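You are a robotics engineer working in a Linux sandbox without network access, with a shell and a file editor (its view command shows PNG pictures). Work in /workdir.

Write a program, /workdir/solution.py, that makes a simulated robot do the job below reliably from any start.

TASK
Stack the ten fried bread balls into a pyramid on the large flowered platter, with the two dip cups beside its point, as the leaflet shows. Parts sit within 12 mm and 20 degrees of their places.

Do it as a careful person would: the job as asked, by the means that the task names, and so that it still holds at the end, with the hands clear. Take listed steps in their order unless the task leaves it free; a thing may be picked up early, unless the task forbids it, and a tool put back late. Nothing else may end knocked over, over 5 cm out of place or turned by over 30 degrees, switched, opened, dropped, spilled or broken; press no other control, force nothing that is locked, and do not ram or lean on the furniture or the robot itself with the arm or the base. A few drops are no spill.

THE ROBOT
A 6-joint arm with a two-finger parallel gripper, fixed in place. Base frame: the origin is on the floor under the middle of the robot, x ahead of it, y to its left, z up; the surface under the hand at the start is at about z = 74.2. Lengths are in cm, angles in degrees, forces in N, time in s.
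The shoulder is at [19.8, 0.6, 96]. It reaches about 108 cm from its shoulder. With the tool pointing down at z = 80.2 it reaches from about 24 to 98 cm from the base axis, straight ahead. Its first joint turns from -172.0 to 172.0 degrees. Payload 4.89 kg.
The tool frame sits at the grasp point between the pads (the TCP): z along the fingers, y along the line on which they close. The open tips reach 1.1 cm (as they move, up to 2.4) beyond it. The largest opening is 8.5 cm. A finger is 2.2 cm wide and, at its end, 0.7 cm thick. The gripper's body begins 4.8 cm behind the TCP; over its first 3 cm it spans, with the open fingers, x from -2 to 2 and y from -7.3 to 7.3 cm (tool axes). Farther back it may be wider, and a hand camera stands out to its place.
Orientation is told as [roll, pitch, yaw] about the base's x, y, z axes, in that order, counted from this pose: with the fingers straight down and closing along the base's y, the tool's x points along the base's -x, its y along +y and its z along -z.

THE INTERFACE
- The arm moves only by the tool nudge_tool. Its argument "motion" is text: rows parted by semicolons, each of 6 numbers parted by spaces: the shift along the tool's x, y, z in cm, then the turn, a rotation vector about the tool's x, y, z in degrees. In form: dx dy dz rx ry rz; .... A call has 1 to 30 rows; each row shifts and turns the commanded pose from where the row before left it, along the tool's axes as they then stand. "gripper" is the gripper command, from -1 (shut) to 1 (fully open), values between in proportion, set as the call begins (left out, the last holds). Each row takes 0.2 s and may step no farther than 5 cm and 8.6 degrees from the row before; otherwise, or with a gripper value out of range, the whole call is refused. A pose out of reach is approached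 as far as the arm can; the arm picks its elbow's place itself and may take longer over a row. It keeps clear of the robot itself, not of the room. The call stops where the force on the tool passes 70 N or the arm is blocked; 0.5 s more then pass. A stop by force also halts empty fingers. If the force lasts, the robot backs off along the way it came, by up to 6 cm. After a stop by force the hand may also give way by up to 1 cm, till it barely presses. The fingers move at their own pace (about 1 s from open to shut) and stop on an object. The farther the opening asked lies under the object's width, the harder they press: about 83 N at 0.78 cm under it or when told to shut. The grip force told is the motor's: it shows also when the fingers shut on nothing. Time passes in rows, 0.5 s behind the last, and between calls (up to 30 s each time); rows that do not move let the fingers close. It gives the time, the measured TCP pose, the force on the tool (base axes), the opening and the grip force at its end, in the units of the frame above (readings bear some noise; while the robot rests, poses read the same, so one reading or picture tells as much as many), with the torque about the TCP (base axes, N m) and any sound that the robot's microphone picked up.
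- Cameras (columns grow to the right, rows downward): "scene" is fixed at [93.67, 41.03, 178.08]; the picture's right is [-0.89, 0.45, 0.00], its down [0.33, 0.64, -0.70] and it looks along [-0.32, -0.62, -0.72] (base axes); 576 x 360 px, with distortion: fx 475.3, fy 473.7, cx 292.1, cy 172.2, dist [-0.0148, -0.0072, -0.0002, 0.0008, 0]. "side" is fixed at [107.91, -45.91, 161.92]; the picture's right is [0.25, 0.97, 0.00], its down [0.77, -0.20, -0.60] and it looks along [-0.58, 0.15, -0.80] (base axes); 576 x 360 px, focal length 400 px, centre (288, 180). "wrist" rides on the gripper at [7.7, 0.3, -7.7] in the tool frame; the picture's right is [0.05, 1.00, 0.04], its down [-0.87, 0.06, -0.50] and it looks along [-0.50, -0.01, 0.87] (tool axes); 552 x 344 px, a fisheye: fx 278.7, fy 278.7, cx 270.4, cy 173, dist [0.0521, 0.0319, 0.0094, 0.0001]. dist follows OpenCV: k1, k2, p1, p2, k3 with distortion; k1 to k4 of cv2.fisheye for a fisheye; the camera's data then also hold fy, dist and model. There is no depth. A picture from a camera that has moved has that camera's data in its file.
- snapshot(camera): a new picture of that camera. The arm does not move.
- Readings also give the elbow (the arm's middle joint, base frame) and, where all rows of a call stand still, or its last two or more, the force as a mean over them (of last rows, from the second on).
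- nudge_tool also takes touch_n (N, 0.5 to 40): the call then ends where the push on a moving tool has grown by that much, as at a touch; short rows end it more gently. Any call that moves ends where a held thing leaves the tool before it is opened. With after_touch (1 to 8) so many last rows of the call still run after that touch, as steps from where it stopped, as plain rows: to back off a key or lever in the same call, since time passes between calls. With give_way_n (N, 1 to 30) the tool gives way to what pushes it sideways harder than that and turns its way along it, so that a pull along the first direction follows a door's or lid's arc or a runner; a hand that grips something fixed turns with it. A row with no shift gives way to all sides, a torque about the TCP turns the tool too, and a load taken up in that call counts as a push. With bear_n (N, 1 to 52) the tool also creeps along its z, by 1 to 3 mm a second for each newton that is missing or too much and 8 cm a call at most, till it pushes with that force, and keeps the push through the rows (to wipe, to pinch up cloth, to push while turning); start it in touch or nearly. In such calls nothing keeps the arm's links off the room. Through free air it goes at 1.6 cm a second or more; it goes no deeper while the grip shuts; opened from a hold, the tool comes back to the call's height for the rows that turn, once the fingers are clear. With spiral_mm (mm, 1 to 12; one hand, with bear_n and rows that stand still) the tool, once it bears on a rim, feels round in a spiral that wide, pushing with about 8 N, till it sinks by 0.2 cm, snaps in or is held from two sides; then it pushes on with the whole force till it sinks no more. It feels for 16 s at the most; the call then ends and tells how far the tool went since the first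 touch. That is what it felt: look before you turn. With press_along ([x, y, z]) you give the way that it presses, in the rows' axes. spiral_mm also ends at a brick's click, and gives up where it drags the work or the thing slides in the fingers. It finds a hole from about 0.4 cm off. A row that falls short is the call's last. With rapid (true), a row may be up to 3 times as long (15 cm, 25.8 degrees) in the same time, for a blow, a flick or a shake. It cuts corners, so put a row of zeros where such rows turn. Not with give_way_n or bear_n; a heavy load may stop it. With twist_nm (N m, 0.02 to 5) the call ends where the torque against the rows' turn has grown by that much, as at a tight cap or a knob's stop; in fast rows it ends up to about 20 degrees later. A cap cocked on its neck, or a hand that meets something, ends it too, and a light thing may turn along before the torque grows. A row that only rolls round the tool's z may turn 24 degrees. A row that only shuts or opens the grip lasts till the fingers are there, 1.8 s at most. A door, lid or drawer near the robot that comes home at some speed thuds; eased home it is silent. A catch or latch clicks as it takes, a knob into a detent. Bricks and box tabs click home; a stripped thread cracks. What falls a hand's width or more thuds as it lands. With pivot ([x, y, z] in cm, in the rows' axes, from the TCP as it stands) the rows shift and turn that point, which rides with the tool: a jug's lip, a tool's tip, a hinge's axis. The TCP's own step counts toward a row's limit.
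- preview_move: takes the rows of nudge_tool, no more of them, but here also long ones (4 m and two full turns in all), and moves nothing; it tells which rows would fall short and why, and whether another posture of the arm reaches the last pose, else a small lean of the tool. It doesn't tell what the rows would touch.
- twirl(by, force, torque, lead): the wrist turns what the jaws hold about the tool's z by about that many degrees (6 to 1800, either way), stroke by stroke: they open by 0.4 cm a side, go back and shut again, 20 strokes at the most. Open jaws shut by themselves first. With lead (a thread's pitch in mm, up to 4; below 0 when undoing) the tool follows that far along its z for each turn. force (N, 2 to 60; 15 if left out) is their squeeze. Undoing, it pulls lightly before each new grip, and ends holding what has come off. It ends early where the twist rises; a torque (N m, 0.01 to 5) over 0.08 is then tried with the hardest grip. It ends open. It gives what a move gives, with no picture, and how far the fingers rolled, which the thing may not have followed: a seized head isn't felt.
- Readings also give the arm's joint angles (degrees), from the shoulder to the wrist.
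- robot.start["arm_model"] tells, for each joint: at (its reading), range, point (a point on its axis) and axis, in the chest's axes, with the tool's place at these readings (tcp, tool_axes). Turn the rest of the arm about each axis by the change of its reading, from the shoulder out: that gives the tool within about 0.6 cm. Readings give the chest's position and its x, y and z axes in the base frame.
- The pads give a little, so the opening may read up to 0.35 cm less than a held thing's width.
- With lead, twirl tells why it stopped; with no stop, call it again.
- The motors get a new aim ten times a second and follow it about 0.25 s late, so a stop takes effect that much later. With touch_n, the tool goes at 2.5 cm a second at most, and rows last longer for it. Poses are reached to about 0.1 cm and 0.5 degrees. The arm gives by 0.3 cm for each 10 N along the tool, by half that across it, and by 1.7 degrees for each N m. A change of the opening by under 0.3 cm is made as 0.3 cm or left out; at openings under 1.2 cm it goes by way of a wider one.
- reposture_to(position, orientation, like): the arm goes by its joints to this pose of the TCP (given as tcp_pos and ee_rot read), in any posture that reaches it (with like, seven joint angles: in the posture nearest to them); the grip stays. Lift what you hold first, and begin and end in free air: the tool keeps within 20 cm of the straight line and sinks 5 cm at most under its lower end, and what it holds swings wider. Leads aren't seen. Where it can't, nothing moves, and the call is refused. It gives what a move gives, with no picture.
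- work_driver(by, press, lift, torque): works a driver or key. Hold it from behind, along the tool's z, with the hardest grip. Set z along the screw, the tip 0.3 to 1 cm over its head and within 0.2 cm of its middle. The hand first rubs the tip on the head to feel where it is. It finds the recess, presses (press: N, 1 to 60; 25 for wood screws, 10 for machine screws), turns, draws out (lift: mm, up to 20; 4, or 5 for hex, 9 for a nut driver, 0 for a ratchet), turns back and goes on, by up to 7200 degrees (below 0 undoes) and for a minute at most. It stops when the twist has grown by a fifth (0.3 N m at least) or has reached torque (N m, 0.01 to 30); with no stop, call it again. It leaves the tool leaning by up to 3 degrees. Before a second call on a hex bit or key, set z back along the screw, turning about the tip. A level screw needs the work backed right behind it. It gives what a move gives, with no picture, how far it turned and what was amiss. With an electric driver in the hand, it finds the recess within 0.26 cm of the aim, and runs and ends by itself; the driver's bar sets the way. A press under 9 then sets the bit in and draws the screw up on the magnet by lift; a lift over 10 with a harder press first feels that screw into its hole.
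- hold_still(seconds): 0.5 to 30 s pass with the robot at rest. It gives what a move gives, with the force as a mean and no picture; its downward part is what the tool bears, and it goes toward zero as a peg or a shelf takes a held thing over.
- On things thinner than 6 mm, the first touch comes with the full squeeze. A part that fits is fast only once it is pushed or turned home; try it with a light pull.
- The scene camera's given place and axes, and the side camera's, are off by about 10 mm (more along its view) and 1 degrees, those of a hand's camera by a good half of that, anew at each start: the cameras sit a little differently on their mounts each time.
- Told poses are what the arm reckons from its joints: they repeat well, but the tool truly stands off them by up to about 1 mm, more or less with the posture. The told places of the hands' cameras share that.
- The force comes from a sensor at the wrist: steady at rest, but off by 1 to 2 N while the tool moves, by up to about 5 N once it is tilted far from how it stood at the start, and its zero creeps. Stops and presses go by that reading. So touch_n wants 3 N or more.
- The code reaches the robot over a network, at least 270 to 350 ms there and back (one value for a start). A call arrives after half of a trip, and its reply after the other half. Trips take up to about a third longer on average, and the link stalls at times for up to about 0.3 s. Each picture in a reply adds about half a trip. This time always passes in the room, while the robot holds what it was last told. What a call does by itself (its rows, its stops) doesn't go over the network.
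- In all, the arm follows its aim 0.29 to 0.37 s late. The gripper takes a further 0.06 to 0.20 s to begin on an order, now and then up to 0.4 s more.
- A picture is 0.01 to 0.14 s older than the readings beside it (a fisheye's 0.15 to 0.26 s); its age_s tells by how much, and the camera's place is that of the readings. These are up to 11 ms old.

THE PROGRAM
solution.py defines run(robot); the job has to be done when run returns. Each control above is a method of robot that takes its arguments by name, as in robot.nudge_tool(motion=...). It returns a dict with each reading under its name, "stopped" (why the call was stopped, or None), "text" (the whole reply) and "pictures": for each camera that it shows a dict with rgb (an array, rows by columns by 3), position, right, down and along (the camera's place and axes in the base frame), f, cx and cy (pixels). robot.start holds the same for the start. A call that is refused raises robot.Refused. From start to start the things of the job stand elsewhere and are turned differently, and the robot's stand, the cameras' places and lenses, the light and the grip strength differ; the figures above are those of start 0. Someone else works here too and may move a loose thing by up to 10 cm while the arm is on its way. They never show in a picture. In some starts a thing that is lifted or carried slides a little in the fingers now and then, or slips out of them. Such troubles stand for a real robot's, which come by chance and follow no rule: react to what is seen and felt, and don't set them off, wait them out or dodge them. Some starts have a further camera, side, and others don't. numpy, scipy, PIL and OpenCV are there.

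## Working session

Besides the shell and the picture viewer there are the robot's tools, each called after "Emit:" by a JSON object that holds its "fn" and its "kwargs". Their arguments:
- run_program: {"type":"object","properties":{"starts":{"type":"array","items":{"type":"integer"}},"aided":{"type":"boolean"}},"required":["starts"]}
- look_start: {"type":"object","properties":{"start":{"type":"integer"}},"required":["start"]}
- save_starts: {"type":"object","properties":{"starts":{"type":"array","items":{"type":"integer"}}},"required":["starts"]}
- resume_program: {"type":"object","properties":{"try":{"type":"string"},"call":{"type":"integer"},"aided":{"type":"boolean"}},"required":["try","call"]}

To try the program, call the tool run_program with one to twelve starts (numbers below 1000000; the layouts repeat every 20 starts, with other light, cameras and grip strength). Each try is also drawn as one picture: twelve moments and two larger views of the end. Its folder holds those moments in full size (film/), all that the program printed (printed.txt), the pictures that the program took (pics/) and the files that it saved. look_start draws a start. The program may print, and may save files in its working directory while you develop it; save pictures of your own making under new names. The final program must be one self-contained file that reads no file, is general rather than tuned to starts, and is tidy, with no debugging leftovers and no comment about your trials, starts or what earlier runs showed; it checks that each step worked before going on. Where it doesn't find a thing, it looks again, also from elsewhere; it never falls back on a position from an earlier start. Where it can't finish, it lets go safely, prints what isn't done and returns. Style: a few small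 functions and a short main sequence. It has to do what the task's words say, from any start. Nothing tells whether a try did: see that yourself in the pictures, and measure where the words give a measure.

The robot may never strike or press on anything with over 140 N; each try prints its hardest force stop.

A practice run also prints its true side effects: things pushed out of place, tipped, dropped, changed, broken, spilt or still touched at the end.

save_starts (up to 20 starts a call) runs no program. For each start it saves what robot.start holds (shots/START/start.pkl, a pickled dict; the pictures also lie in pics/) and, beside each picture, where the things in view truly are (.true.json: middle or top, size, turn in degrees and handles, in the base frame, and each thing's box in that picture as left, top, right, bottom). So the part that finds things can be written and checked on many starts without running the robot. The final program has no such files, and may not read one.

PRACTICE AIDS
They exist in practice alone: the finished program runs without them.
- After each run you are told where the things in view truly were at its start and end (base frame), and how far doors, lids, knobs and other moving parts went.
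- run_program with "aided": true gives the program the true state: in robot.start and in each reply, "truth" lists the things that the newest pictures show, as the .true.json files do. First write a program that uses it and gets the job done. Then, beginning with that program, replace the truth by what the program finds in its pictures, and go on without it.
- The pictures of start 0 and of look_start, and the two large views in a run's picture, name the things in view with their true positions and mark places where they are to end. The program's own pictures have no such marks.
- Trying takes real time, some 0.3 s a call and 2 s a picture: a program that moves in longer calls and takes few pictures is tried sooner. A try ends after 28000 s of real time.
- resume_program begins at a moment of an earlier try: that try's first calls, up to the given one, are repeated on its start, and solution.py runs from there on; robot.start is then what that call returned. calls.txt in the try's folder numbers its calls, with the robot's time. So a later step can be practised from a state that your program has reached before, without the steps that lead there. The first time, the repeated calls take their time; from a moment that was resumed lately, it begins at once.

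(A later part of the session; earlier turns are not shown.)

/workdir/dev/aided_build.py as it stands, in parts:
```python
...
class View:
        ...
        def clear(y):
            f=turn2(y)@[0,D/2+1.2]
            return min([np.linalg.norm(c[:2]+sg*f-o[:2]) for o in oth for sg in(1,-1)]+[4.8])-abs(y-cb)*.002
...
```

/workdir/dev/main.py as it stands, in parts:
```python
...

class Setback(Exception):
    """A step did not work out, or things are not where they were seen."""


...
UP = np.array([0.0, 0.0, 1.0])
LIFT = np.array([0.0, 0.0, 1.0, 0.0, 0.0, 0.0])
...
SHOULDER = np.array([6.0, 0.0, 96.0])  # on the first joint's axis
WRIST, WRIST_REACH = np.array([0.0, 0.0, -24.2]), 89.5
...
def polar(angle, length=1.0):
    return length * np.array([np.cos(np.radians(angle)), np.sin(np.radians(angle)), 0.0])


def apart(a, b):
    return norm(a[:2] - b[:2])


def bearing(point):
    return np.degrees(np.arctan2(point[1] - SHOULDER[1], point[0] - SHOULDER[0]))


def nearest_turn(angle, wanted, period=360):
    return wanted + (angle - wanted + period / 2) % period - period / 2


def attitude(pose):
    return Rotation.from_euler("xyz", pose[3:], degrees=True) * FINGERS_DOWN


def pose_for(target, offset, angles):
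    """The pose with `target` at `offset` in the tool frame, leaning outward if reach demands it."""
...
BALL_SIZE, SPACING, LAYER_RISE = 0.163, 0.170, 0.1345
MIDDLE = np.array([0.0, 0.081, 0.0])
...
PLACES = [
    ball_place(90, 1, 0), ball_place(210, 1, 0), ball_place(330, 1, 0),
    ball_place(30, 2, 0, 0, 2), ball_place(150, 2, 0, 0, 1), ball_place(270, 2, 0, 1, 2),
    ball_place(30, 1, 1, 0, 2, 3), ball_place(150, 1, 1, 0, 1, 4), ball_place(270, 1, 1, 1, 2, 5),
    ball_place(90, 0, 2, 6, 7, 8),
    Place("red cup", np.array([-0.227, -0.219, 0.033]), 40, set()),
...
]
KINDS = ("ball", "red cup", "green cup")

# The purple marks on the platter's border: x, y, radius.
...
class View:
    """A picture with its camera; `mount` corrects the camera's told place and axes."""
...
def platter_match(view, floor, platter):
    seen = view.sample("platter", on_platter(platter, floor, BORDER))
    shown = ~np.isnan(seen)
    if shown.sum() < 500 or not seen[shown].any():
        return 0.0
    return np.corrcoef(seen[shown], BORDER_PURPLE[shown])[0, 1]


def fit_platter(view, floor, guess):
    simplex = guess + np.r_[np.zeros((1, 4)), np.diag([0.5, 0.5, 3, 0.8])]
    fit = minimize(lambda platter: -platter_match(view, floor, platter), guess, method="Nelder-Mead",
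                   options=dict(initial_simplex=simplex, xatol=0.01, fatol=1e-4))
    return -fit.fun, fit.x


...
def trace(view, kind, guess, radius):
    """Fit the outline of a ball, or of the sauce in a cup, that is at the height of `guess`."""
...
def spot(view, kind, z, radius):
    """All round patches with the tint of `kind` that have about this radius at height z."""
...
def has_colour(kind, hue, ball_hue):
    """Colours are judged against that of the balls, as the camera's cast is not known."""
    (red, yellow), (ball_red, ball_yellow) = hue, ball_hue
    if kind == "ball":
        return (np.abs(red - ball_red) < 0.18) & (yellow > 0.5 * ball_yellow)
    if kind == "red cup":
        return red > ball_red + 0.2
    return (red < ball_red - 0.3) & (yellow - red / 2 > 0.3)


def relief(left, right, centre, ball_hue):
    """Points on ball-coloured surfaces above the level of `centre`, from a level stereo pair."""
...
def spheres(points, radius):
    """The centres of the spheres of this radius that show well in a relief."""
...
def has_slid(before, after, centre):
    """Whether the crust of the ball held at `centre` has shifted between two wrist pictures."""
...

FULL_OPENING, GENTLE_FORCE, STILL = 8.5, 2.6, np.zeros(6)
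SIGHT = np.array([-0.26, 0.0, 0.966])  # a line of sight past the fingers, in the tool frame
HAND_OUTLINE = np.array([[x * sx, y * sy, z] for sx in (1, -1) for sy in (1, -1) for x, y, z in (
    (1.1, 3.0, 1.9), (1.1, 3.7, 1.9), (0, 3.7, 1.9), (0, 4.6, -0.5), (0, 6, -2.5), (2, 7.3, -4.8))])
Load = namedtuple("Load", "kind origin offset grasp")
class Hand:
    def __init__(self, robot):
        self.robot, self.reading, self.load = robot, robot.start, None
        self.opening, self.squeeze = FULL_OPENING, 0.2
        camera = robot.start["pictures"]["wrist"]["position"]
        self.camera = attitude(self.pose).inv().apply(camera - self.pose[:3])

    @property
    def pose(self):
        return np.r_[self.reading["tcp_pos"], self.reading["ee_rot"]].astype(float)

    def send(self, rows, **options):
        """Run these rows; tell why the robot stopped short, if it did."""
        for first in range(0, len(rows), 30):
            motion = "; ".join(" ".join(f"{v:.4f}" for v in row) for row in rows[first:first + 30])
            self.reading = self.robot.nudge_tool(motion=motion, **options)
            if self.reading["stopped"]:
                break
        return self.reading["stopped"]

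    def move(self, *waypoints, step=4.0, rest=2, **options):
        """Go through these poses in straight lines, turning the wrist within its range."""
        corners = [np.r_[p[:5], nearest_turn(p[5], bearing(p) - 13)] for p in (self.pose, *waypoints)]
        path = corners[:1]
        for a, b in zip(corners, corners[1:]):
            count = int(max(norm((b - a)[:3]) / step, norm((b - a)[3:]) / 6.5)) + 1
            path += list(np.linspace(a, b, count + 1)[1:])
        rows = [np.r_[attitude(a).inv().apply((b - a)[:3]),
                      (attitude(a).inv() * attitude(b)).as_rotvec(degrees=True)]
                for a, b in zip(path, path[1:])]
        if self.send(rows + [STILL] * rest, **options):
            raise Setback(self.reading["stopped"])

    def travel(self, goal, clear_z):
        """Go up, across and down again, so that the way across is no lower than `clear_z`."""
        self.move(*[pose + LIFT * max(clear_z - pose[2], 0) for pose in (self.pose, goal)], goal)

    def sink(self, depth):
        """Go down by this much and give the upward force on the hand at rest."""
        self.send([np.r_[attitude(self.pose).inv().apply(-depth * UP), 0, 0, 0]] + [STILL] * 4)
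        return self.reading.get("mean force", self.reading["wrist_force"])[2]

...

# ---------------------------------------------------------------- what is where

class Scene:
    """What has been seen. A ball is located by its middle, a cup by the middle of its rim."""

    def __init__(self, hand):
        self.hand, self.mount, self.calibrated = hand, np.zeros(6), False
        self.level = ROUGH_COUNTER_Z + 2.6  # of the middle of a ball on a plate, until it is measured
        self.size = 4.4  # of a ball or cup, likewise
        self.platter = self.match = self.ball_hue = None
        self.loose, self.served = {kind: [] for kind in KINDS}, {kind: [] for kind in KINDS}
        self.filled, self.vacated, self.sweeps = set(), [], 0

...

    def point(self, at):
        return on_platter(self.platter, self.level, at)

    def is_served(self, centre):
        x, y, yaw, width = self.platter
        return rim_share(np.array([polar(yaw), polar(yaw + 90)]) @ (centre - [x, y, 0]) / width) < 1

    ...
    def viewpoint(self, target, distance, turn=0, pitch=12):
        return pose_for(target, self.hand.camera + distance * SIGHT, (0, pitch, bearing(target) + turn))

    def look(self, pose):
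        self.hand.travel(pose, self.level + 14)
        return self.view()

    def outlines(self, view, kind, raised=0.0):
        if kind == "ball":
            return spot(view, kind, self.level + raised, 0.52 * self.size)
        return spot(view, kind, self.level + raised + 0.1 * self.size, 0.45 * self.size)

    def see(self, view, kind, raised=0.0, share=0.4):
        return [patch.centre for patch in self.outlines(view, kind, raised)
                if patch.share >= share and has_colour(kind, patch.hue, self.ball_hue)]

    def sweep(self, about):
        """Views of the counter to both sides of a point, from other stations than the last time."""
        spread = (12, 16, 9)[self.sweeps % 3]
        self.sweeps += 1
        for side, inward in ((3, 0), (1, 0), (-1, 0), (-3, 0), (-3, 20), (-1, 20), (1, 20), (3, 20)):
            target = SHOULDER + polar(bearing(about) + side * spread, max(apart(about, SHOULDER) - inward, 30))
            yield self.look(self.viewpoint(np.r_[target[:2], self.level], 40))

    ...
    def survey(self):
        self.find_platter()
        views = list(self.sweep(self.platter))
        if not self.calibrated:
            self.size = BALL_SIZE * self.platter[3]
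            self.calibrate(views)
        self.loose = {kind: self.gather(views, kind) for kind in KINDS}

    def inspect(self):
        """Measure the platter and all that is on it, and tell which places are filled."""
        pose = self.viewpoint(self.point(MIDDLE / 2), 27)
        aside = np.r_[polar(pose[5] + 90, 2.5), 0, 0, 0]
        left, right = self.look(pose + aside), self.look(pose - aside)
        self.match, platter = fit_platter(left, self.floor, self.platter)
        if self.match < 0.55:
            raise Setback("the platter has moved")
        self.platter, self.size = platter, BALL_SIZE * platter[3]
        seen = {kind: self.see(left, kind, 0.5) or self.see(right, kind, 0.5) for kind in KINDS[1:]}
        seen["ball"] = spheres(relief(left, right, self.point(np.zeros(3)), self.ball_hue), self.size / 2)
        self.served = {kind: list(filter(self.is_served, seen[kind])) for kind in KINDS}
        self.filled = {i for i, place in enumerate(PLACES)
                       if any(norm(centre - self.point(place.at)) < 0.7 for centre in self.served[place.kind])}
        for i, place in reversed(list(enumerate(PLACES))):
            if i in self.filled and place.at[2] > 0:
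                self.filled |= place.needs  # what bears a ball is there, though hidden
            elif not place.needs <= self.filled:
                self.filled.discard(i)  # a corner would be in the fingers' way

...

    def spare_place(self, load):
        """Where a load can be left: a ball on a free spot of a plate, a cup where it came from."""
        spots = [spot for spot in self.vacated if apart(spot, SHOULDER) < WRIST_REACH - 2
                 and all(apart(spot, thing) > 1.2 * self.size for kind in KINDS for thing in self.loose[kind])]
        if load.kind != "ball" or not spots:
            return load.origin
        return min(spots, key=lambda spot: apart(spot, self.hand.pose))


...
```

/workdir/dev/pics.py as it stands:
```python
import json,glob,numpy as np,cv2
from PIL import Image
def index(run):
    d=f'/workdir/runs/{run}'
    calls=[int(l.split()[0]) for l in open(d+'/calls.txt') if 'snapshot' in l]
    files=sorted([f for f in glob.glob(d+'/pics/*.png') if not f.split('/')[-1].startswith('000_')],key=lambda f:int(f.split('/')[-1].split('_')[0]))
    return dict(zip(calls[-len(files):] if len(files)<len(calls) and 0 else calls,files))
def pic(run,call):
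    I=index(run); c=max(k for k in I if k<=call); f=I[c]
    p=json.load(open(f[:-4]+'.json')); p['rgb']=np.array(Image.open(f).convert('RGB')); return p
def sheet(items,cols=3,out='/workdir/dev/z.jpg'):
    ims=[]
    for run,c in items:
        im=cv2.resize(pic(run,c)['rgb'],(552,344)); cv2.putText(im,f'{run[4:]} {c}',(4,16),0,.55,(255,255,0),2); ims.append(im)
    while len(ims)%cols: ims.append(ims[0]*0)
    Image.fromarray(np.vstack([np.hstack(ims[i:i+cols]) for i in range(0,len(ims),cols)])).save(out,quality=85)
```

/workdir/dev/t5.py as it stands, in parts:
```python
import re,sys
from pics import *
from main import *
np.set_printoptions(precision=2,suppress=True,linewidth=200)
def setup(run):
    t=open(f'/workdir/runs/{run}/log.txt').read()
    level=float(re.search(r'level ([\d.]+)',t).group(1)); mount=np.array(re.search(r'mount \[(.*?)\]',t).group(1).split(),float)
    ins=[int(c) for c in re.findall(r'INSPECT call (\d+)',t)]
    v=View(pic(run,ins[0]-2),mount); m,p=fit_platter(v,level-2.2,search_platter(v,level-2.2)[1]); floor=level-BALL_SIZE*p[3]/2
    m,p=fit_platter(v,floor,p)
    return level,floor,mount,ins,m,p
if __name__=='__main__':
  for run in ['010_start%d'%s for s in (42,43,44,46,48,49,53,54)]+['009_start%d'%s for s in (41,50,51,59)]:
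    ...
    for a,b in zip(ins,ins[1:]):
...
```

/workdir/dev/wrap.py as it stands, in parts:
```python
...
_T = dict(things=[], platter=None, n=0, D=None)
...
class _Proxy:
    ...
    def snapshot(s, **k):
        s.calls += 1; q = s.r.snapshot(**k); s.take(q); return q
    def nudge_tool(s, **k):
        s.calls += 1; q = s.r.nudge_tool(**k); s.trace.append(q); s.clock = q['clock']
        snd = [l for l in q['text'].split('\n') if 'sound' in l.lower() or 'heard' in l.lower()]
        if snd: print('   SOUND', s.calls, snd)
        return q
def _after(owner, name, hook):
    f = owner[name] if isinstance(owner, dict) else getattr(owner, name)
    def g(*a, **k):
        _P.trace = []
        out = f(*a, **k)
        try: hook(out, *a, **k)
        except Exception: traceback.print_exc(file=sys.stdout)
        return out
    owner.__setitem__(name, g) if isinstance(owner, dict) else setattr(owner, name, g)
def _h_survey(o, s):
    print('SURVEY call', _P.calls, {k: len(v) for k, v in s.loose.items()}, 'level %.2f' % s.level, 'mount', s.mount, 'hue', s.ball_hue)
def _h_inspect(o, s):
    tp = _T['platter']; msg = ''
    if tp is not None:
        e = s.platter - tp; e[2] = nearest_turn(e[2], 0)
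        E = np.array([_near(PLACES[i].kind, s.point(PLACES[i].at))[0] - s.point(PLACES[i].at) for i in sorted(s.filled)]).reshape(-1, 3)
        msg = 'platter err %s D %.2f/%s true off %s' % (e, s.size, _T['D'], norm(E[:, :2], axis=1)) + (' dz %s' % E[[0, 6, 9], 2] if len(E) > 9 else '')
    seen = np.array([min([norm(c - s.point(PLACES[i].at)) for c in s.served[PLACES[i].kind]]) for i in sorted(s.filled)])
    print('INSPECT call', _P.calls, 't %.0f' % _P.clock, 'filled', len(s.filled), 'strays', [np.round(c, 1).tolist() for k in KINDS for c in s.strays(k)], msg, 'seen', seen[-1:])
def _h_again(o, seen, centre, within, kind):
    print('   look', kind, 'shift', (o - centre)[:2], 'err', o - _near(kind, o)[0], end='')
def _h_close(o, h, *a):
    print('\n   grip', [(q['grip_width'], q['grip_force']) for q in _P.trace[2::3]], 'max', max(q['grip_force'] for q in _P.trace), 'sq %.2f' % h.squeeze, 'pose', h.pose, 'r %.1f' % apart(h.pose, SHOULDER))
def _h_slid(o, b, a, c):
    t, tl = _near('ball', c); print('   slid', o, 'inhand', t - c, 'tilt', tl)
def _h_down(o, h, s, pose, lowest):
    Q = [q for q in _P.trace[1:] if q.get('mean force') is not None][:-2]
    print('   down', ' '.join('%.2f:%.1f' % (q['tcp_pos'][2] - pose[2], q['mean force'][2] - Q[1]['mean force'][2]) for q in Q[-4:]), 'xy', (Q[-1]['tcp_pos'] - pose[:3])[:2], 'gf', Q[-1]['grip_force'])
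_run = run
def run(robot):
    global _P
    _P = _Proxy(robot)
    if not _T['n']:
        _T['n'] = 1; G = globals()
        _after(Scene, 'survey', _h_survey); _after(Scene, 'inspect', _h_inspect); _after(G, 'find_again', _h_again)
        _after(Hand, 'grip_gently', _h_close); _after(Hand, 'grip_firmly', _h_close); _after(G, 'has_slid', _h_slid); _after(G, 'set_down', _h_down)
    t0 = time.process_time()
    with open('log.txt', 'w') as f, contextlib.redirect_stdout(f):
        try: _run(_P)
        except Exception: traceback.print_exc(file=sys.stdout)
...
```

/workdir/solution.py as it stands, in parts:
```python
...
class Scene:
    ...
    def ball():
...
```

```bash
cd /workdir
grep -m2 "Looking again" runs/010_start44/log.txt; grep -c "stopped in row" runs/010_start49/log.txt;  grep -m3 -o "stopped in row.*" runs/010_start49/log.txt; awk '$1>=389 && $1<=396' runs/010_start44/calls.txt; cat > dev/x2.py <<'P'

def run(robot):
    print(robot.start['text'][:500])
    for c in ('scene','side','wrist'):
        try: robot.snapshot(camera=c)
        except Exception as e: print(e)
P
cat dev/main.py dev/x2.py > solution.py
```

```text
Looking again: stopped in row 6: the force on the tool changed by as much as was asked; the commanded pose now lies on the row's line, as far along as the tool got
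Looking again: stopped in row 6: the force on the tool changed by as much as was asked; the commanded pose now lies on the row's line, as far along as the tool got
3
stopped in row 6: the force on the tool changed by as much as was asked; the commanded pose now lies on the row's line, as far along as the tool got
stopped in row 6: the force on the tool changed by as much as was asked; the commanded pose now lies on the row's line, as far along as the tool got
stopped in row 7: the force on the tool changed by as much as was asked; the commanded pose now lies on the row's line, as far along as the tool got
389 756.2 s snapshot
390 760.8 s nudge_tool
391 762.7 s nudge_tool
392 765.6 s nudge_tool
393 767.0 s nudge_tool
394 769.0 s nudge_tool
395 770.9 s nudge_tool
396 771.3 s snapshot
```

Emit:
{"fn": "resume_program", "kwargs": {"try": "010_start44", "call": 392}}

```text
start 44: the program ran to its end; ended at 767 s after 3 calls; force stops 0; side effects: fried ball is still touched; picture: runs/026_start44/film.png
truly, at the start (base frame, cm): fried bread ball middle [37.9, -44.2, 76.3], turned 83.0 degrees; fried bread ball middle [70.4, 12.8, 76.3], turned -130.0 degrees; fried bread ball middle [46.5, -43.0, 76.3], turned 60.0 degrees; fried bread ball middle [79.1, 14.5, 76.3], turned 69.0 degrees; fried bread ball middle [47.3, -36.8, 76.3], turned 38.0 degrees; fried bread ball middle [76.3, 22.8, 76.3], turned 50.0 degrees; fried bread ball middle [41.5, -32.0, 76.3], turned 140.0 degrees; fried bread ball middle [69.4, 21.2, 76.3], turned -136.0 degrees; fried bread ball middle [35.1, -38.1, 76.3], turned 108.0 degrees; fried bread ball middle [64.9, 15.8, 76.3], turned -93.0 degrees; tomato sauce cup middle [51.3, 11.0, 75.3], turned -134.0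 degrees; mint chutney cup middle [27.1, -27.2, 75.3], turned -121.0 degrees; steel draining plate middle [72.0, 18.2, 74.4], turned 50.0 degrees
truly, at the end (base frame, cm): fried bread ball middle [56.0, -13.9, 76.4], turned 113.0 degrees; fried bread ball middle [57.4, -18.3, 76.6], turned 169.0 degrees; fried bread ball middle [68.3, -9.4, 76.7], turned 81.0 degrees; fried bread ball middle [61.6, -12.2, 80.0], turned 49.0 degrees; fried bread ball middle [57.3, -23.0, 76.6], turned -2.0 degrees; fried bread ball middle [56.5, -11.2, 80.2], turned 19.0 degrees; fried bread ball middle [60.9, -15.0, 76.4], turned 110.0 degrees; fried bread ball middle [64.1, -11.2, 76.4], turned -103.0 degrees; fried bread ball middle [59.2, -10.2, 76.4], turned 26.0 degrees; fried bread ball middle [54.5, -9.4, 76.4], turned -132.0 degrees; tomato sauce cup middle [51.3, 11.0, 75.3], turned -134.0 degrees; mint chutney cup middle [27.1, -27.2, 75.3], turned -121.0 degrees; large flowered platter middle [57.0, -11.6, 74.6], turned -131.0 degrees; platter leaflet middle [84.3, -26.5, 87.9], turned -124.0 degrees; steel draining plate middle [72.0, 18.2, 74.4], turned 50.0 degrees; steel draining plate middle [43.2, -39.7, 74.4], turned 41.0 degrees
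clock: 765.6
tcp_pos: [68.25, -9.63, 80.19]
ee_rot: [-0.1, -0.2, -66.7]
wrist_force: [0.1, 0.1, -0.4]
moment: [-0.02, 0.0, 0.03]
grip_width: 6.24
grip_force: 0.0
joint angles: [-21.0, 33.2, 0.0, 100.6, 133.9, 90.2, 45.7]
elbow: [27.98, -7.71, 131.49]
joints allow a turn about the tool's z of: [130.0, -220.0]
chest position: [-0.0, -0.01, 95.99]
chest axes: [[1.0, 0.0, 0.0], [0.0, 1.0, 0.0], [0.0, 0.0, 1.0]]
stopped in row 6: the force on the tool changed by as much as was asked; the commanded po
```

```bash
cd /workdir; ls runs/026_start44/pics runs/026_start44/film | head -30; python3 - <<'P'
import glob,numpy as np
from PIL import Image
fs=sorted(f for f in glob.glob('/workdir/runs/026_start44/pics/*.png'))[-3:]
Image.fromarray(np.hstack([np.array(Image.open(f).convert('RGB').resize((576,360))) for f in fs])).save('/workdir/dev/z.jpg',quality=88)
P
```

```text
runs/026_start44/film:
00_743s.png
01_743s.png
02_743s.png
03_766s.png
04_766s.png
05_766s.png
06_766s.png
07_766s.png
08_766s.png
09_767s.png
10_767s.png
11_767s.png

runs/026_start44/pics:
446_scene.json
446_scene.png
447_side.json
447_side.png
448_wrist.json
448_wrist.png
```

View /workdir/dev/z.jpg

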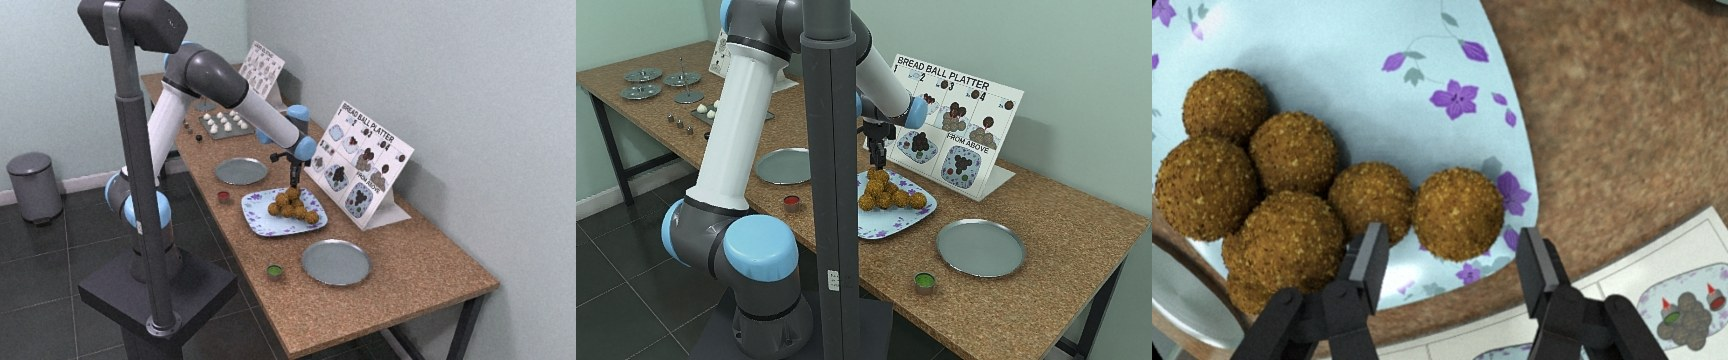

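```bash
cd /workdir/dev; cat > t6.py <<'P'
from t5 import *
for run in ['010_start%d'%s for s in (42,43,44,46,48,49,53,54)]:
    level,floor,mount,ins,m,p=setup(run); I=sorted(index(run)); out=[]
    t=open(f'/workdir/runs/{run}/log.txt').read()
    s=Scene(None); s.level=level; s.size=BALL_SIZE*p[3]; s.ball_hue=np.array(re.search(r'hue \[(.*?)\]',t).group(1).split(),float)
    for blk in t.split('INSPECT call ')[1:15]:
        g=re.search(r'pose \[(.*?)\]',blk); k=re.search(r'look (ball|red cup|green cup)',blk)
        if not g or not k or 'missed' in blk: continue
        a=int(blk.split()[0]); pose=np.array(g.group(1).split(),float)
        v=View(pic(run,[c for c in I if c>a][2]),mount)
        if v.origin[2]>level+11: continue
        seen=[(c.centre,c.share) for c in s.outlines(v,k.group(1)) if apart(c.centre,pose)<2 and has_colour(k.group(1),c.hue,s.ball_hue)]
        out.append('%s%.2f,%.2f/%.1f'%(k.group(1)[0],*attitude(pose).inv().apply(seen[0][0]-pose[:3])[:2],seen[0][1]) if seen else k.group(1)[0]+'NONE')
    print(run,' '.join(out))
P
python3 t6.py
```

```text
010_start42 b0.16,0.01/0.9 b0.19,-0.01/0.8 b0.19,-0.01/0.9 b0.42,-0.01/0.6 b0.20,-0.02/0.8 b0.24,0.04/0.8 b0.16,0.01/0.8 b0.24,-0.01/0.9 b0.17,-0.01/0.8 b0.18,-0.00/0.8 b0.19,0.03/0.8 r-0.02,0.02/1.0 g-0.03,0.02/1.0
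010_start43 b0.25,0.02/0.7 b0.30,0.05/0.7 b0.26,0.00/0.8 b0.35,0.01/0.8 b0.28,-0.00/0.8 b0.30,0.05/0.6 b0.27,0.05/0.8 b0.43,0.05/0.7 b0.33,0.06/0.8 b0.30,0.00/0.8 rNONE g-0.10,0.03/0.8
010_start44 b0.26,-0.01/0.9 b0.06,-0.01/0.8 b0.28,-0.02/0.8 b0.24,-0.10/0.7 b0.36,0.00/0.7 b0.32,-0.02/0.8 b0.37,0.03/0.6 b0.21,-0.07/0.7 b0.17,0.02/0.9 b0.08,-0.14/0.7
010_start46 b0.20,0.06/0.8 b0.08,0.11/0.7 b0.37,0.02/0.7 b0.18,0.13/0.7 b0.37,0.01/0.7 b0.29,-0.02/0.7 b0.11,-0.16/0.5 b0.32,0.04/0.7 b-0.35,-0.01/0.5 b0.09,-0.07/0.6 b-0.60,-0.05/0.5 r0.04,-0.03/1.0 g0.00,0.02/1.0
010_start48 b0.33,0.04/0.8 b0.21,-0.01/0.7 b0.30,0.02/0.8 b0.28,0.04/0.8 b-0.00,0.02/0.7 b0.19,0.05/0.6 b0.19,0.06/0.8 b0.24,0.04/0.7 b0.16,0.06/0.8 b0.23,-0.04/0.8 b0.18,-0.01/0.8 r0.01,-0.01/1.0
010_start49 b0.36,-0.00/0.7 b0.46,0.00/0.7 b0.21,-0.03/0.8 b0.27,-0.04/0.7 b0.15,-0.11/0.7 b0.40,0.02/0.6 b0.18,-0.01/0.6 b0.24,0.00/0.6 b0.10,-0.02/0.7 b0.15,-0.05/0.7
010_start53 b0.26,0.04/1.0 b0.27,0.04/0.8 b0.35,0.06/0.8 b0.34,0.05/0.8 b0.21,-0.04/0.7 b0.32,0.01/0.8 b0.17,0.10/0.7 b0.32,0.17/0.6 b0.41,0.06/0.7 b0.11,0.06/0.7 rNONE g-0.06,0.04/1.0
010_start54 b0.20,-0.01/0.9 b0.31,-0.01/0.9 b0.26,0.00/0.9 b0.26,0.04/0.9 b0.17,0.01/0.8 b0.32,0.03/0.7 b0.19,0.06/0.8 b0.20,-0.07/0.8 b0.14,-0.07/0.7 b0.22,0.03/0.9 r0.03,-0.01/1.0 g0.02,-0.01/1.0
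```

```bash
cd /workdir/dev; cat > t6.py <<'P'
from t5 import *
L=[]
for run in ['010_start%d'%s for s in (42,43,46,48,53,54)]+['009_start%d'%s for s in (41,51,59)]:
    level,floor,mount,ins,m,p=setup(run); I=sorted(index(run)); out=[]
    t=open(f'/workdir/runs/{run}/log.txt').read()
    s=Scene(None); s.level=level; s.size=BALL_SIZE*p[3]; s.ball_hue=np.array(re.search(r'hue \[(.*?)\]',t).group(1).split(),float)
    for blk in t.split('INSPECT call ')[1:16]:
        g=re.search(r'pose \[(.*?)\]',blk); k=re.search(r'look (red cup|green cup)',blk)
        if not g or not k or 'missed' in blk: continue
        a=int(blk.split()[0]); pose=np.array(g.group(1).split(),float); k=k.group(1)
        for c in [c for c in I if c>a][:3]:
            v=View(pic(run,c),mount)
            r=trace(v,k,np.r_[pose[:2],level+.1*s.size],.45*s.size)
            sp=[x for x in s.see(v,k) if apart(x,pose)<1]
            out.append(k[0]+('%.2f/%.1f/%.2f'%(apart(r.centre,pose),r.share,r.radius/s.size/.45) if r else 'NONE')+('' if sp else '!'))
            if not sp or (run[-2:] in('43','53') and k[0]=='r'): L.append((run,c))
    print(run,' '.join(out))
sheet(L[:6])
P
python3 t6.py
```

```text
010_start42 r0.03/0.9/1.01 r0.02/1.0/1.01 r0.03/1.0/1.02 g0.06/1.0/1.01 g0.08/1.0/1.01 g0.04/1.0/1.02
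010_start43 r0.02/0.9/1.02 r0.05/1.0/1.02 r0.06/0.8/1.03! g0.06/1.0/1.02 g0.10/1.0/1.02 g0.11/0.8/1.03
010_start46 r0.10/0.9/1.00 r0.07/1.0/1.01 r0.05/1.0/1.01 g0.05/1.0/1.01 g0.06/0.9/1.00 g0.02/1.0/1.01
010_start48 r0.02/0.9/1.00 r0.04/1.0/1.01 r0.01/1.0/1.01 r0.04/0.9/1.00 r0.08/1.0/1.00 r0.02/1.0/1.00
010_start53 r0.04/0.9/0.99 r0.05/1.0/0.99 r0.04/1.0/1.00! g0.01/1.0/1.00 g0.05/1.0/0.99 g0.07/1.0/1.00
010_start54 r0.01/0.9/1.00 r0.02/1.0/1.00 r0.03/1.0/1.00 g0.05/0.9/1.00 g0.05/1.0/1.00 g0.02/1.0/1.01
009_start41 r0.05/0.9/1.00 r0.10/1.0/1.00 r0.09/1.0/1.00 g0.05/0.9/1.01 g0.07/1.0/1.01 g0.04/1.0/1.01
009_start51 
009_start59 
```

View /workdir/dev/z.jpg

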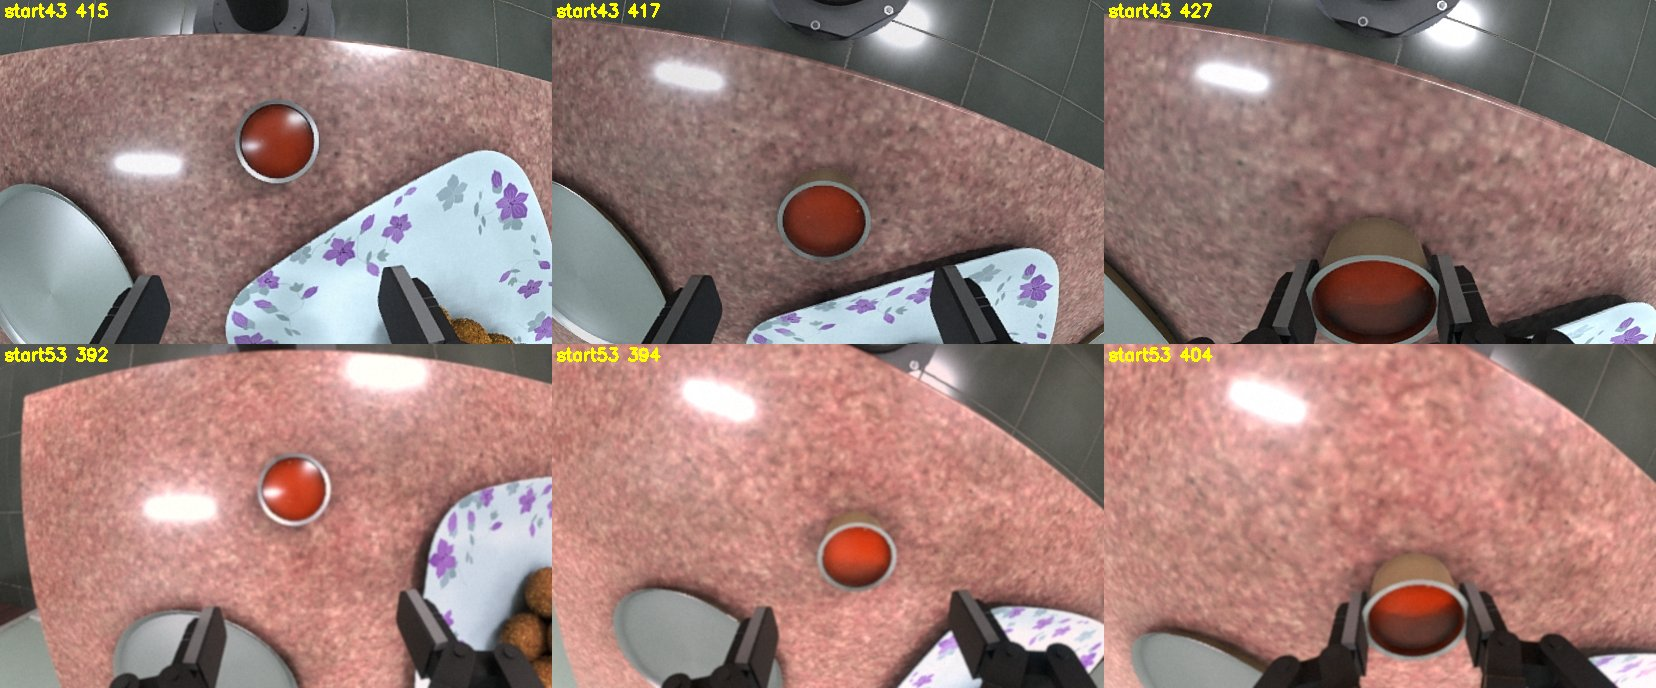

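```bash
cd /workdir/dev; cp main.py main_v1.py; python3 - <<'P'
s=open('main.py').read()
def rep(a,b,n=1):
    global s
    assert s.count(a)==n,(s.count(a),a)
    s=s.replace(a,b)
def between(a,b,new):
    global s
    i=s.index(a); j=s.index(b,i) if b else len(s)
    s=s[:i]+new+s[j:]

rep('''KINDS = ("ball", "red cup", "green cup")
''','''
# A ball's centre is its middle, a cup's the middle of its rim. In ball widths: the centre's height
# over a ball's, the radius of its coloured patch, its top and its foot. In cm: how far beyond the
# TCP it is held, and how far off it may sit.
Shape = namedtuple("Shape", "height radius top foot hold slack")
CUP = Shape(0.1, 0.45, 0.0, 0.7, 0.3, 0.7)
SHAPES = {"ball": Shape(0.0, 0.52, 0.5, 0.5, 1.3, 0.5), "red cup": CUP, "green cup": CUP}
''')
rep('''def fit_platter(''','''def platter_has_moved(view, floor, platter):
    beside = [platter_match(view, floor, platter + np.r_[polar(angle), 0]) for angle in range(0, 360, 45)]
    return platter_match(view, floor, platter) < max(0.4, *beside)


def fit_platter(''')
rep('FULL_OPENING, GENTLE_FORCE, STILL = 8.5, 2.6, np.zeros(6)','FULL_OPENING, SHORTEST_STROKE, GENTLE_FORCE, STILL = 8.5, 0.3, 1.7, np.zeros(6)')
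rep('self.opening, self.squeeze = FULL_OPENING, 0.2','self.squeeze = 0.25')
rep('''    def send(self, rows''','''    @property
    def opening(self):
        return self.reading["grip_width"]

    def send(self, rows''')
between('    def sink(self','# ---------------------------------------------------------------- what is where','''    def upward_force(self, seconds):
        self.reading = self.robot.hold_still(seconds=seconds)
        return self.reading.get("mean force", self.reading["wrist_force"])[2]

    def touch_down(self, z):
        """Sink by millimetres to about this height, until the load is borne.

        A firm seat pushes back hard; one that gives way pushes with a force that ebbs at rest.
        """
        forces = [self.upward_force(0.5)]
        while self.pose[2] > z - 0.4 and len(forces) < 25:
            self.send([np.r_[attitude(self.pose).inv().apply(-0.1 * UP), 0, 0, 0], STILL])
            forces.append(self.upward_force(1))
            if forces[-1] > min(forces[-3:]) + 1.5:
                return
            if self.pose[2] < z + 0.4 and self.upward_force(5) < forces[-1] - 0.1:
                return

    def open_to(self, opening):
        self.send([STILL] * 2, gripper=float(np.clip(2 * opening / FULL_OPENING - 1, -1, 1)))

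    def grip_force(self):
        return np.mean([self.robot.hold_still(seconds=0.5)["grip_force"] for _ in range(4)])

    def close_to(self, opening):
        """Close in the shortest strokes, as a long one strikes hard, and give the grip force."""
        self.open_to(opening + 2 * SHORTEST_STROKE)
        for _ in range(2):
            if self.opening > opening + 0.2:
                self.open_to(self.opening - SHORTEST_STROKE)
        return self.grip_force()

    def grip_gently(self, width):
        """Take a soft thing, learning the squeeze that holds it far short of denting it."""
        for more in (0.0, 0.07, 0.14):
            force = self.close_to(width - self.squeeze - more)
            self.squeeze = np.clip(self.squeeze + 0.03 * (GENTLE_FORCE - min(force, 4)), 0.05, 0.35)
            if force > 0.7:
                return True
        return False

    def grip_firmly(self, width):
        return any(self.close_to(width - squeeze) > 10 for squeeze in (0.55, 0.75))

    def holds(self):
        if self.load and self.grip_force() < 0.35:
            self.open_to(self.opening - SHORTEST_STROKE)
            if self.grip_force() < 0.5:
                self.load = None
        return self.load is not None

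    def let_go(self, width):
        """Ease the fingers off a thing of this width, and open them fully only above it."""
        self.load = None
        for _ in range(4):
            if self.opening < width + 0.35:
                self.open_to(self.opening + SHORTEST_STROKE)
        self.move(self.pose + 5 * LIFT, step=1.5, rest=1)
        self.open_to(FULL_OPENING)


''')
rep('''"""What has been seen. A ball is located by its middle, a cup by the middle of its rim."""''','''"""What has been seen, and the ways of looking for it."""''')
rep('self.platter = self.match = self.ball_hue = None','self.platter = self.ball_hue = None')
rep('self.filled, self.vacated, self.sweeps = set(), [], 0','self.filled, self.vacated, self.setbacks = set(), [], 0')
rep('''    def point(self, at):''','''    @property
    def sway(self):
        """After setbacks in a row, things are viewed and grasped from other sides."""
        return (0, 0, 1, -1)[self.setbacks % 4]

    def point(self, at):''')
rep('''        return pose_for(target, self.hand.camera + distance * SIGHT, (0, pitch, bearing(target) + turn))''',
'''        angles = (0, pitch - 7 * self.sway, bearing(target) + turn)
        return pose_for(target, self.hand.camera + distance * SIGHT, angles)''')
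between('        if kind == "ball":\n            return spot(','    def see(','''        shape = SHAPES[kind]
        return spot(view, kind, self.level + raised + shape.height * self.size, shape.radius * self.size)

''')
between('        """Views of the counter to both','        for side, inward','''        """Views of the counter to both sides of a point."""
        spread = 12 + 4 * self.sway
''')
rep('''        self.match, platter = fit_platter(left, self.floor, self.platter)
        if self.match < 0.55:''','''        match, platter = fit_platter(left, self.floor, self.platter)
        if match < 0.55:''')
rep('''        """Measure the platter and all that is on it, and tell which places are filled."""''','''        """Measure the platter and all that is on it."""''')
between('        seen = {kind: self.see(left','    def spare_place','''        balls = spheres(relief(left, right, self.point(np.zeros(3)), self.ball_hue), self.size / 2)
        seen = {"ball": [ball for ball in balls  # only in the pyramid can a ball lie high
                         if ball[2] < self.level + 1.5 or apart(ball, self.point(MIDDLE)) < 1.5 * self.size]}
        for kind in ("red cup", "green cup"):
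            seen[kind] = self.see(left, kind, 0.5) or self.see(right, kind, 0.5)
        self.served = {kind: list(filter(self.is_served, seen[kind])) for kind in SHAPES}

    def empty_places(self):
        self.filled = set()
        for i, place in enumerate(PLACES):
            at, slack = self.point(place.at), SHAPES[place.kind].slack
            if any(apart(c, at) < slack and abs(c[2] - at[2]) < 0.8 for c in self.served[place.kind]):
                self.filled.add(i)
        for i, place in reversed(list(enumerate(PLACES))):
            if i in self.filled and place.at[2] > 0:
                self.filled |= place.needs  # what bears a ball is there, though hidden
            elif not place.needs <= self.filled:
                self.filled.discard(i)  # a corner would be in the fingers' way
        return [place for i, place in enumerate(PLACES) if i not in self.filled]

    def strays(self, kind):
        """The things of a kind that are on the platter but not in a place."""
        places = [self.point(PLACES[i].at) for i in self.filled]
        return [c for c in self.served[kind] if all(norm(c - at) > self.size / 2 for at in places)]

''')
between('        spots = [spot for spot in self.vacated',None,'''        things = sum(self.loose.values(), [])
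        free = [at for at in self.vacated if all(apart(at, thing) > 1.2 * self.size for thing in things)]
        if load.kind != "ball" or not free:
            return load.origin
        return min(free, key=lambda at: (apart(at, SHOULDER) > WRIST_REACH - 2, apart(at, self.hand.pose)))


# ---------------------------------------------------------------- moving things

def best_grasp(scene, kind, centre):
    """The grasp that leaves the hand most room, with its camera toward the robot: (room, pose)."""
    things = sum([*scene.loose.values(), *scene.served.values()], [])
    others = np.reshape([thing for thing in things if norm(thing - centre) > scene.size / 2], (-1, 3))

    def room(pose):
        outline = pose[:3] + attitude(pose).apply(np.vstack([HAND_OUTLINE, scene.hand.camera + 2 * UP]))
        gaps = norm(outline[:, None] - others, axis=2) - scene.size / 2
        return min(gaps.min(initial=1.2), outline[:, 2].min() - scene.floor + 0.5)

    turns = sorted(range(-90, 90, 6), key=lambda turn: abs(turn - 30 * scene.sway))
    poses = [pose_for(centre, SHAPES[kind].hold * UP, (0, 0, bearing(scene.platter) + turn)) for turn in turns]
    best = max(poses, key=room)
    return room(best), best


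def measure(scene, kind, centre):
    """Look straight down on a loose thing, for its exact centre."""
    for seen in scene.see(scene.look(scene.viewpoint(centre, 18, pitch=15)), kind):
        if apart(seen, centre) < 2.0:
            return seen
    raise Setback(f"the {kind} is not where it was")


def pick_up(hand, scene, kind, centre):
    """Bring the fingertips just over a thing, see that it is still there, and take hold of it."""
    shape, loose = SHAPES[kind], not scene.is_served(centre)
    _, grasp = best_grasp(scene, kind, centre)
    hand.open_to(scene.size + 1.3)
    over = grasp + (shape.top * scene.size + 2.6 - shape.hold) * LIFT
    hand.travel(over, grasp[2] + 6 if loose else scene.level + 14)
    if loose:
        patch = trace(scene.view(), kind, centre, shape.radius * scene.size)
        if not patch or patch.share < 0.35 or apart(patch.centre, centre) > 0.7:
            raise Setback(f"the {kind} has moved")
    hand.move(grasp + 0.3 * LIFT, step=1.0, touch_n=5)
    hand.move(grasp)
    grip = hand.grip_gently if kind == "ball" else hand.grip_firmly
    if not grip(scene.size):
        raise Setback(f"the fingers missed the {kind}")
    hand.load = Load(kind, centre, shape.hold * UP, grasp)
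    scene.loose[kind] = [other for other in scene.loose[kind] if apart(other, centre) > 2.0]
    if loose and kind == "ball":
        scene.vacated.append(centre)


def carry(hand, scene, *waypoints):
    """Bring the load over the last waypoint, just high enough to clear what lies on the way."""
    size, shape = scene.size, SHAPES[hand.load.kind]
    corners = [within_range(pose) for pose in (hand.pose, *waypoints)]
    path = np.vstack([np.linspace(a, b, int(apart(a, b) / 2) + 2) for a, b in zip(corners, corners[1:])])
    for pose in path:
        tops = [ball[2] + size / 2 for ball in scene.served["ball"] if apart(ball, pose) < 1.75 * size]
        tops.append(scene.level + (shape.height + shape.top) * size)
        pose[2] = max(tops) + 1.3 + shape.foot * size + shape.hold
    hand.move(*path, step=2.2)


def set_down(hand, scene, pose):
    hand.move(np.r_[pose[:2], hand.pose[2], pose[3:]], pose + 1.2 * LIFT, step=1.0, touch_n=5)
    hand.move(pose + 0.8 * LIFT)
    hand.touch_down(pose[2])
    hand.let_go(scene.size)


def put_aside(hand, scene):
    """Leave the load on a spare place, turned only about the upright."""
    load, centre = hand.load, scene.spare_place(hand.load)
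    pose = pose_for(centre, load.offset, load.grasp[3:] + UP * (bearing(centre) - bearing(load.origin)))
    carry(hand, scene, pose)
    set_down(hand, scene, pose)
    scene.loose[load.kind].append(centre)


def serve(hand, scene, place):
    """Put the load in its place, unless it has slid or the platter has moved on the way."""
    load, gripped = hand.load, scene.view()
    yaw = scene.platter[2] + place.heading
    if load.kind == "ball":
        route, yaw = [place.at], nearest_turn(yaw, bearing(scene.platter), 180)
    else:
        route = [place.at * [1, 2.5, 1], place.at]  # from the front, clear of the pyramid
    poses = [pose_for(scene.point(at), load.offset, (0, 0, yaw)) for at in route]
    carry(hand, scene, *poses)
    view = scene.view()
    if load.kind == "ball" and has_slid(gripped, view, hand.pose[:3] - load.offset):
        raise Setback("the ball has slid in the fingers")
    if platter_has_moved(view, scene.floor, scene.platter):
        raise Setback("the platter has moved")
    set_down(hand, scene, poses[-1])


def fill(hand, scene, place):
    """Make one move toward filling a place. Strays go first, so that the platter is clear."""
    kind, strays = place.kind, scene.strays(place.kind)
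    if strays:
        centre = max(strays, key=lambda stray: stray[2] + best_grasp(scene, kind, stray)[0])
    elif scene.loose[kind]:
        centre = measure(scene, kind, min(scene.loose[kind], key=lambda thing: apart(thing, SHOULDER)))
    else:
        raise Setback(f"no {kind} is to be seen")
    pick_up(hand, scene, kind, centre)
    leaning = norm(hand.load.grasp[3:5]) > 0.5
    if leaning or len(strays) > 1:
        put_aside(hand, scene)
    else:
        serve(hand, scene, place)


def empty_hand(hand, scene):
    if hand.holds():
        put_aside(hand, scene)
    elif hand.opening < FULL_OPENING - 1:
        hand.let_go(scene.size)


def withdraw(hand, scene):
    """End with the hand empty and well above everything."""
    for _ in range(3):
        try:
            empty_hand(hand, scene)
            return hand.move(hand.pose + LIFT * max(scene.level + 28 - hand.pose[2], 0))
        except (Setback, hand.robot.Refused) as trouble:
            print("Trouble in withdrawing:", trouble)


def run(robot):
    hand = Hand(robot)
    scene, empty = Scene(hand), PLACES
    for move in range(MOST_MOVES):
        try:
            if move == 0 or scene.setbacks:
                empty_hand(hand, scene)
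                scene.survey()
            scene.inspect()
            empty = scene.empty_places()
            if empty:
                fill(hand, scene, empty[0])
            scene.setbacks = 0
        except (Setback, robot.Refused) as trouble:
            print("Looking again:", trouble)
            scene.setbacks += 1
        if not empty or scene.setbacks == MOST_SETBACKS:
            break
    withdraw(hand, scene)
    if empty:
        print("Not done. Not in place:", ", ".join(place.kind for place in empty))
    else:
        print("The pyramid and both cups are in place.")
''')
rep('''

class Setback(''','''
MOST_MOVES, MOST_SETBACKS = 70, 8  # in all, and in a row


class Setback(''')
rep('''def attitude(pose):''','''def within_range(pose):
    """The same pose, its yaw counted so that the wrist can turn to it."""
    return np.r_[pose[:5], nearest_turn(pose[5], bearing(pose) - 13)]


def attitude(pose):''')
rep('''        """Go through these poses in straight lines, turning the wrist within its range."""
        corners = [np.r_[p[:5], nearest_turn(p[5], bearing(p) - 13)] for p in (self.pose, *waypoints)]''','''        """Go through these poses in straight lines."""
        corners = [within_range(pose) for pose in (self.pose, *waypoints)]''')
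s=s.replace('KINDS','SHAPES')
open('main.py','w').write(s)

w=open('wrap.py').read()
i=w.index('def _after(')
w=w[:i].replace("    def nudge_tool(s, **k):","""    def hold_still(s, **k):
        s.calls += 1; q = s.r.hold_still(**k); q = dict(q, held=k['seconds']); s.trace.append(q); s.clock = q['clock']; return q
    def nudge_tool(s, **k):""").replace("s.trace.append(q); s.clock = q['clock']\n        snd","s.trace.append(dict(q, asked=k.get('gripper'))); s.clock = q['clock']\n        snd")+'''def _after(owner, name, hook):
    f = owner[name] if isinstance(owner, dict) else getattr(owner, name)
    def g(*a, **k):
        _P.trace = []
        out = f(*a, **k)
        try: hook(out, *a, **k)
        except Exception: traceback.print_exc(file=sys.stdout)
        return out
    owner.__setitem__(name, g) if isinstance(owner, dict) else setattr(owner, name, g)
def _h_survey(o, s):
    print('SURVEY call', _P.calls, {k: len(v) for k, v in s.loose.items()}, 'level %.2f' % s.level, 'mount', s.mount, 'hue', s.ball_hue)
def _h_inspect(o, s):
    E = [min([c - s.point(PLACES[i].at) for c in s.served[PLACES[i].kind]], key=norm) for i in sorted(s.filled)]
    print('INSPECT call', _P.calls, 't %.0f' % _P.clock, 'filled', len(s.filled), 'strays', [np.round(c, 1).tolist() for k in SHAPES for c in s.strays(k)],
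          'off', ' '.join('%.0f' % (10 * norm(e[:2])) if norm(e) < 2 else '-' for e in E), 'platter', s.platter)
def _h_measure(o, s, kind, centre):
    print('   look', kind, 'shift', (o - centre)[:2])
def _h_trace(o, v, kind, c, r):
    if sys._getframe(2).f_code.co_name == 'pick_up': print('   last', o and '%.2f/%.2f' % (apart(o.centre, c), o.share))
def _h_close(o, h, w):
    print('   grip', ' '.join('%.2f%s' % (q['grip_width'] - w, '!' if q['stopped'] else '') for q in _P.trace if q.get('asked') is not None),
          'F %.1f' % np.mean([q['grip_force'] for q in _P.trace[-4:]]), 'max', max(q['grip_force'] for q in _P.trace), 'sq %.2f' % h.squeeze, 'pose', h.pose, 'r %.1f' % apart(h.pose, SHOULDER))
def _h_down(o, h, z):
    Q = [q for q in _P.trace if 'held' in q]; f = lambda q: q.get('mean force', q['wrist_force'])[2]
    print('   down call', _P.calls, ''.join('(%.2f)' % (f(q) - f(p)) if q['held'] > 2 else ' %.2f:%.1f' % (q['tcp_pos'][2] - z, f(q) - f(Q[0])) for p, q in zip(Q, Q[1:])), 'gf', Q[-1]['grip_force'])
_run = run
def run(robot):
    global _P
    _P = _Proxy(robot)
    if not _T['n']:
        _T['n'] = 1; G = globals()
        _after(Scene, 'survey', _h_survey); _after(Scene, 'empty_places', _h_inspect); _after(G, 'measure', _h_measure); _after(G, 'trace', _h_trace)
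        _after(Hand, 'grip_gently', _h_close); _after(Hand, 'grip_firmly', _h_close); _after(Hand, 'touch_down', _h_down)
    t0 = time.process_time()
    with open('log.txt', 'w') as f, contextlib.redirect_stdout(f):
        try: _run(_P)
        except Exception: traceback.print_exc(file=sys.stdout)
        print('END calls', _P.calls, 'cpu %.0f' % (time.process_time() - t0))
'''
open('wrap.py','w').write(w)
P
python3 -m pyflakes main.py 2>&1 | head; python3 -c "import main"; cat main.py wrap.py > ../solution.py
```

```text
python3.13: No module named pyflakes
```

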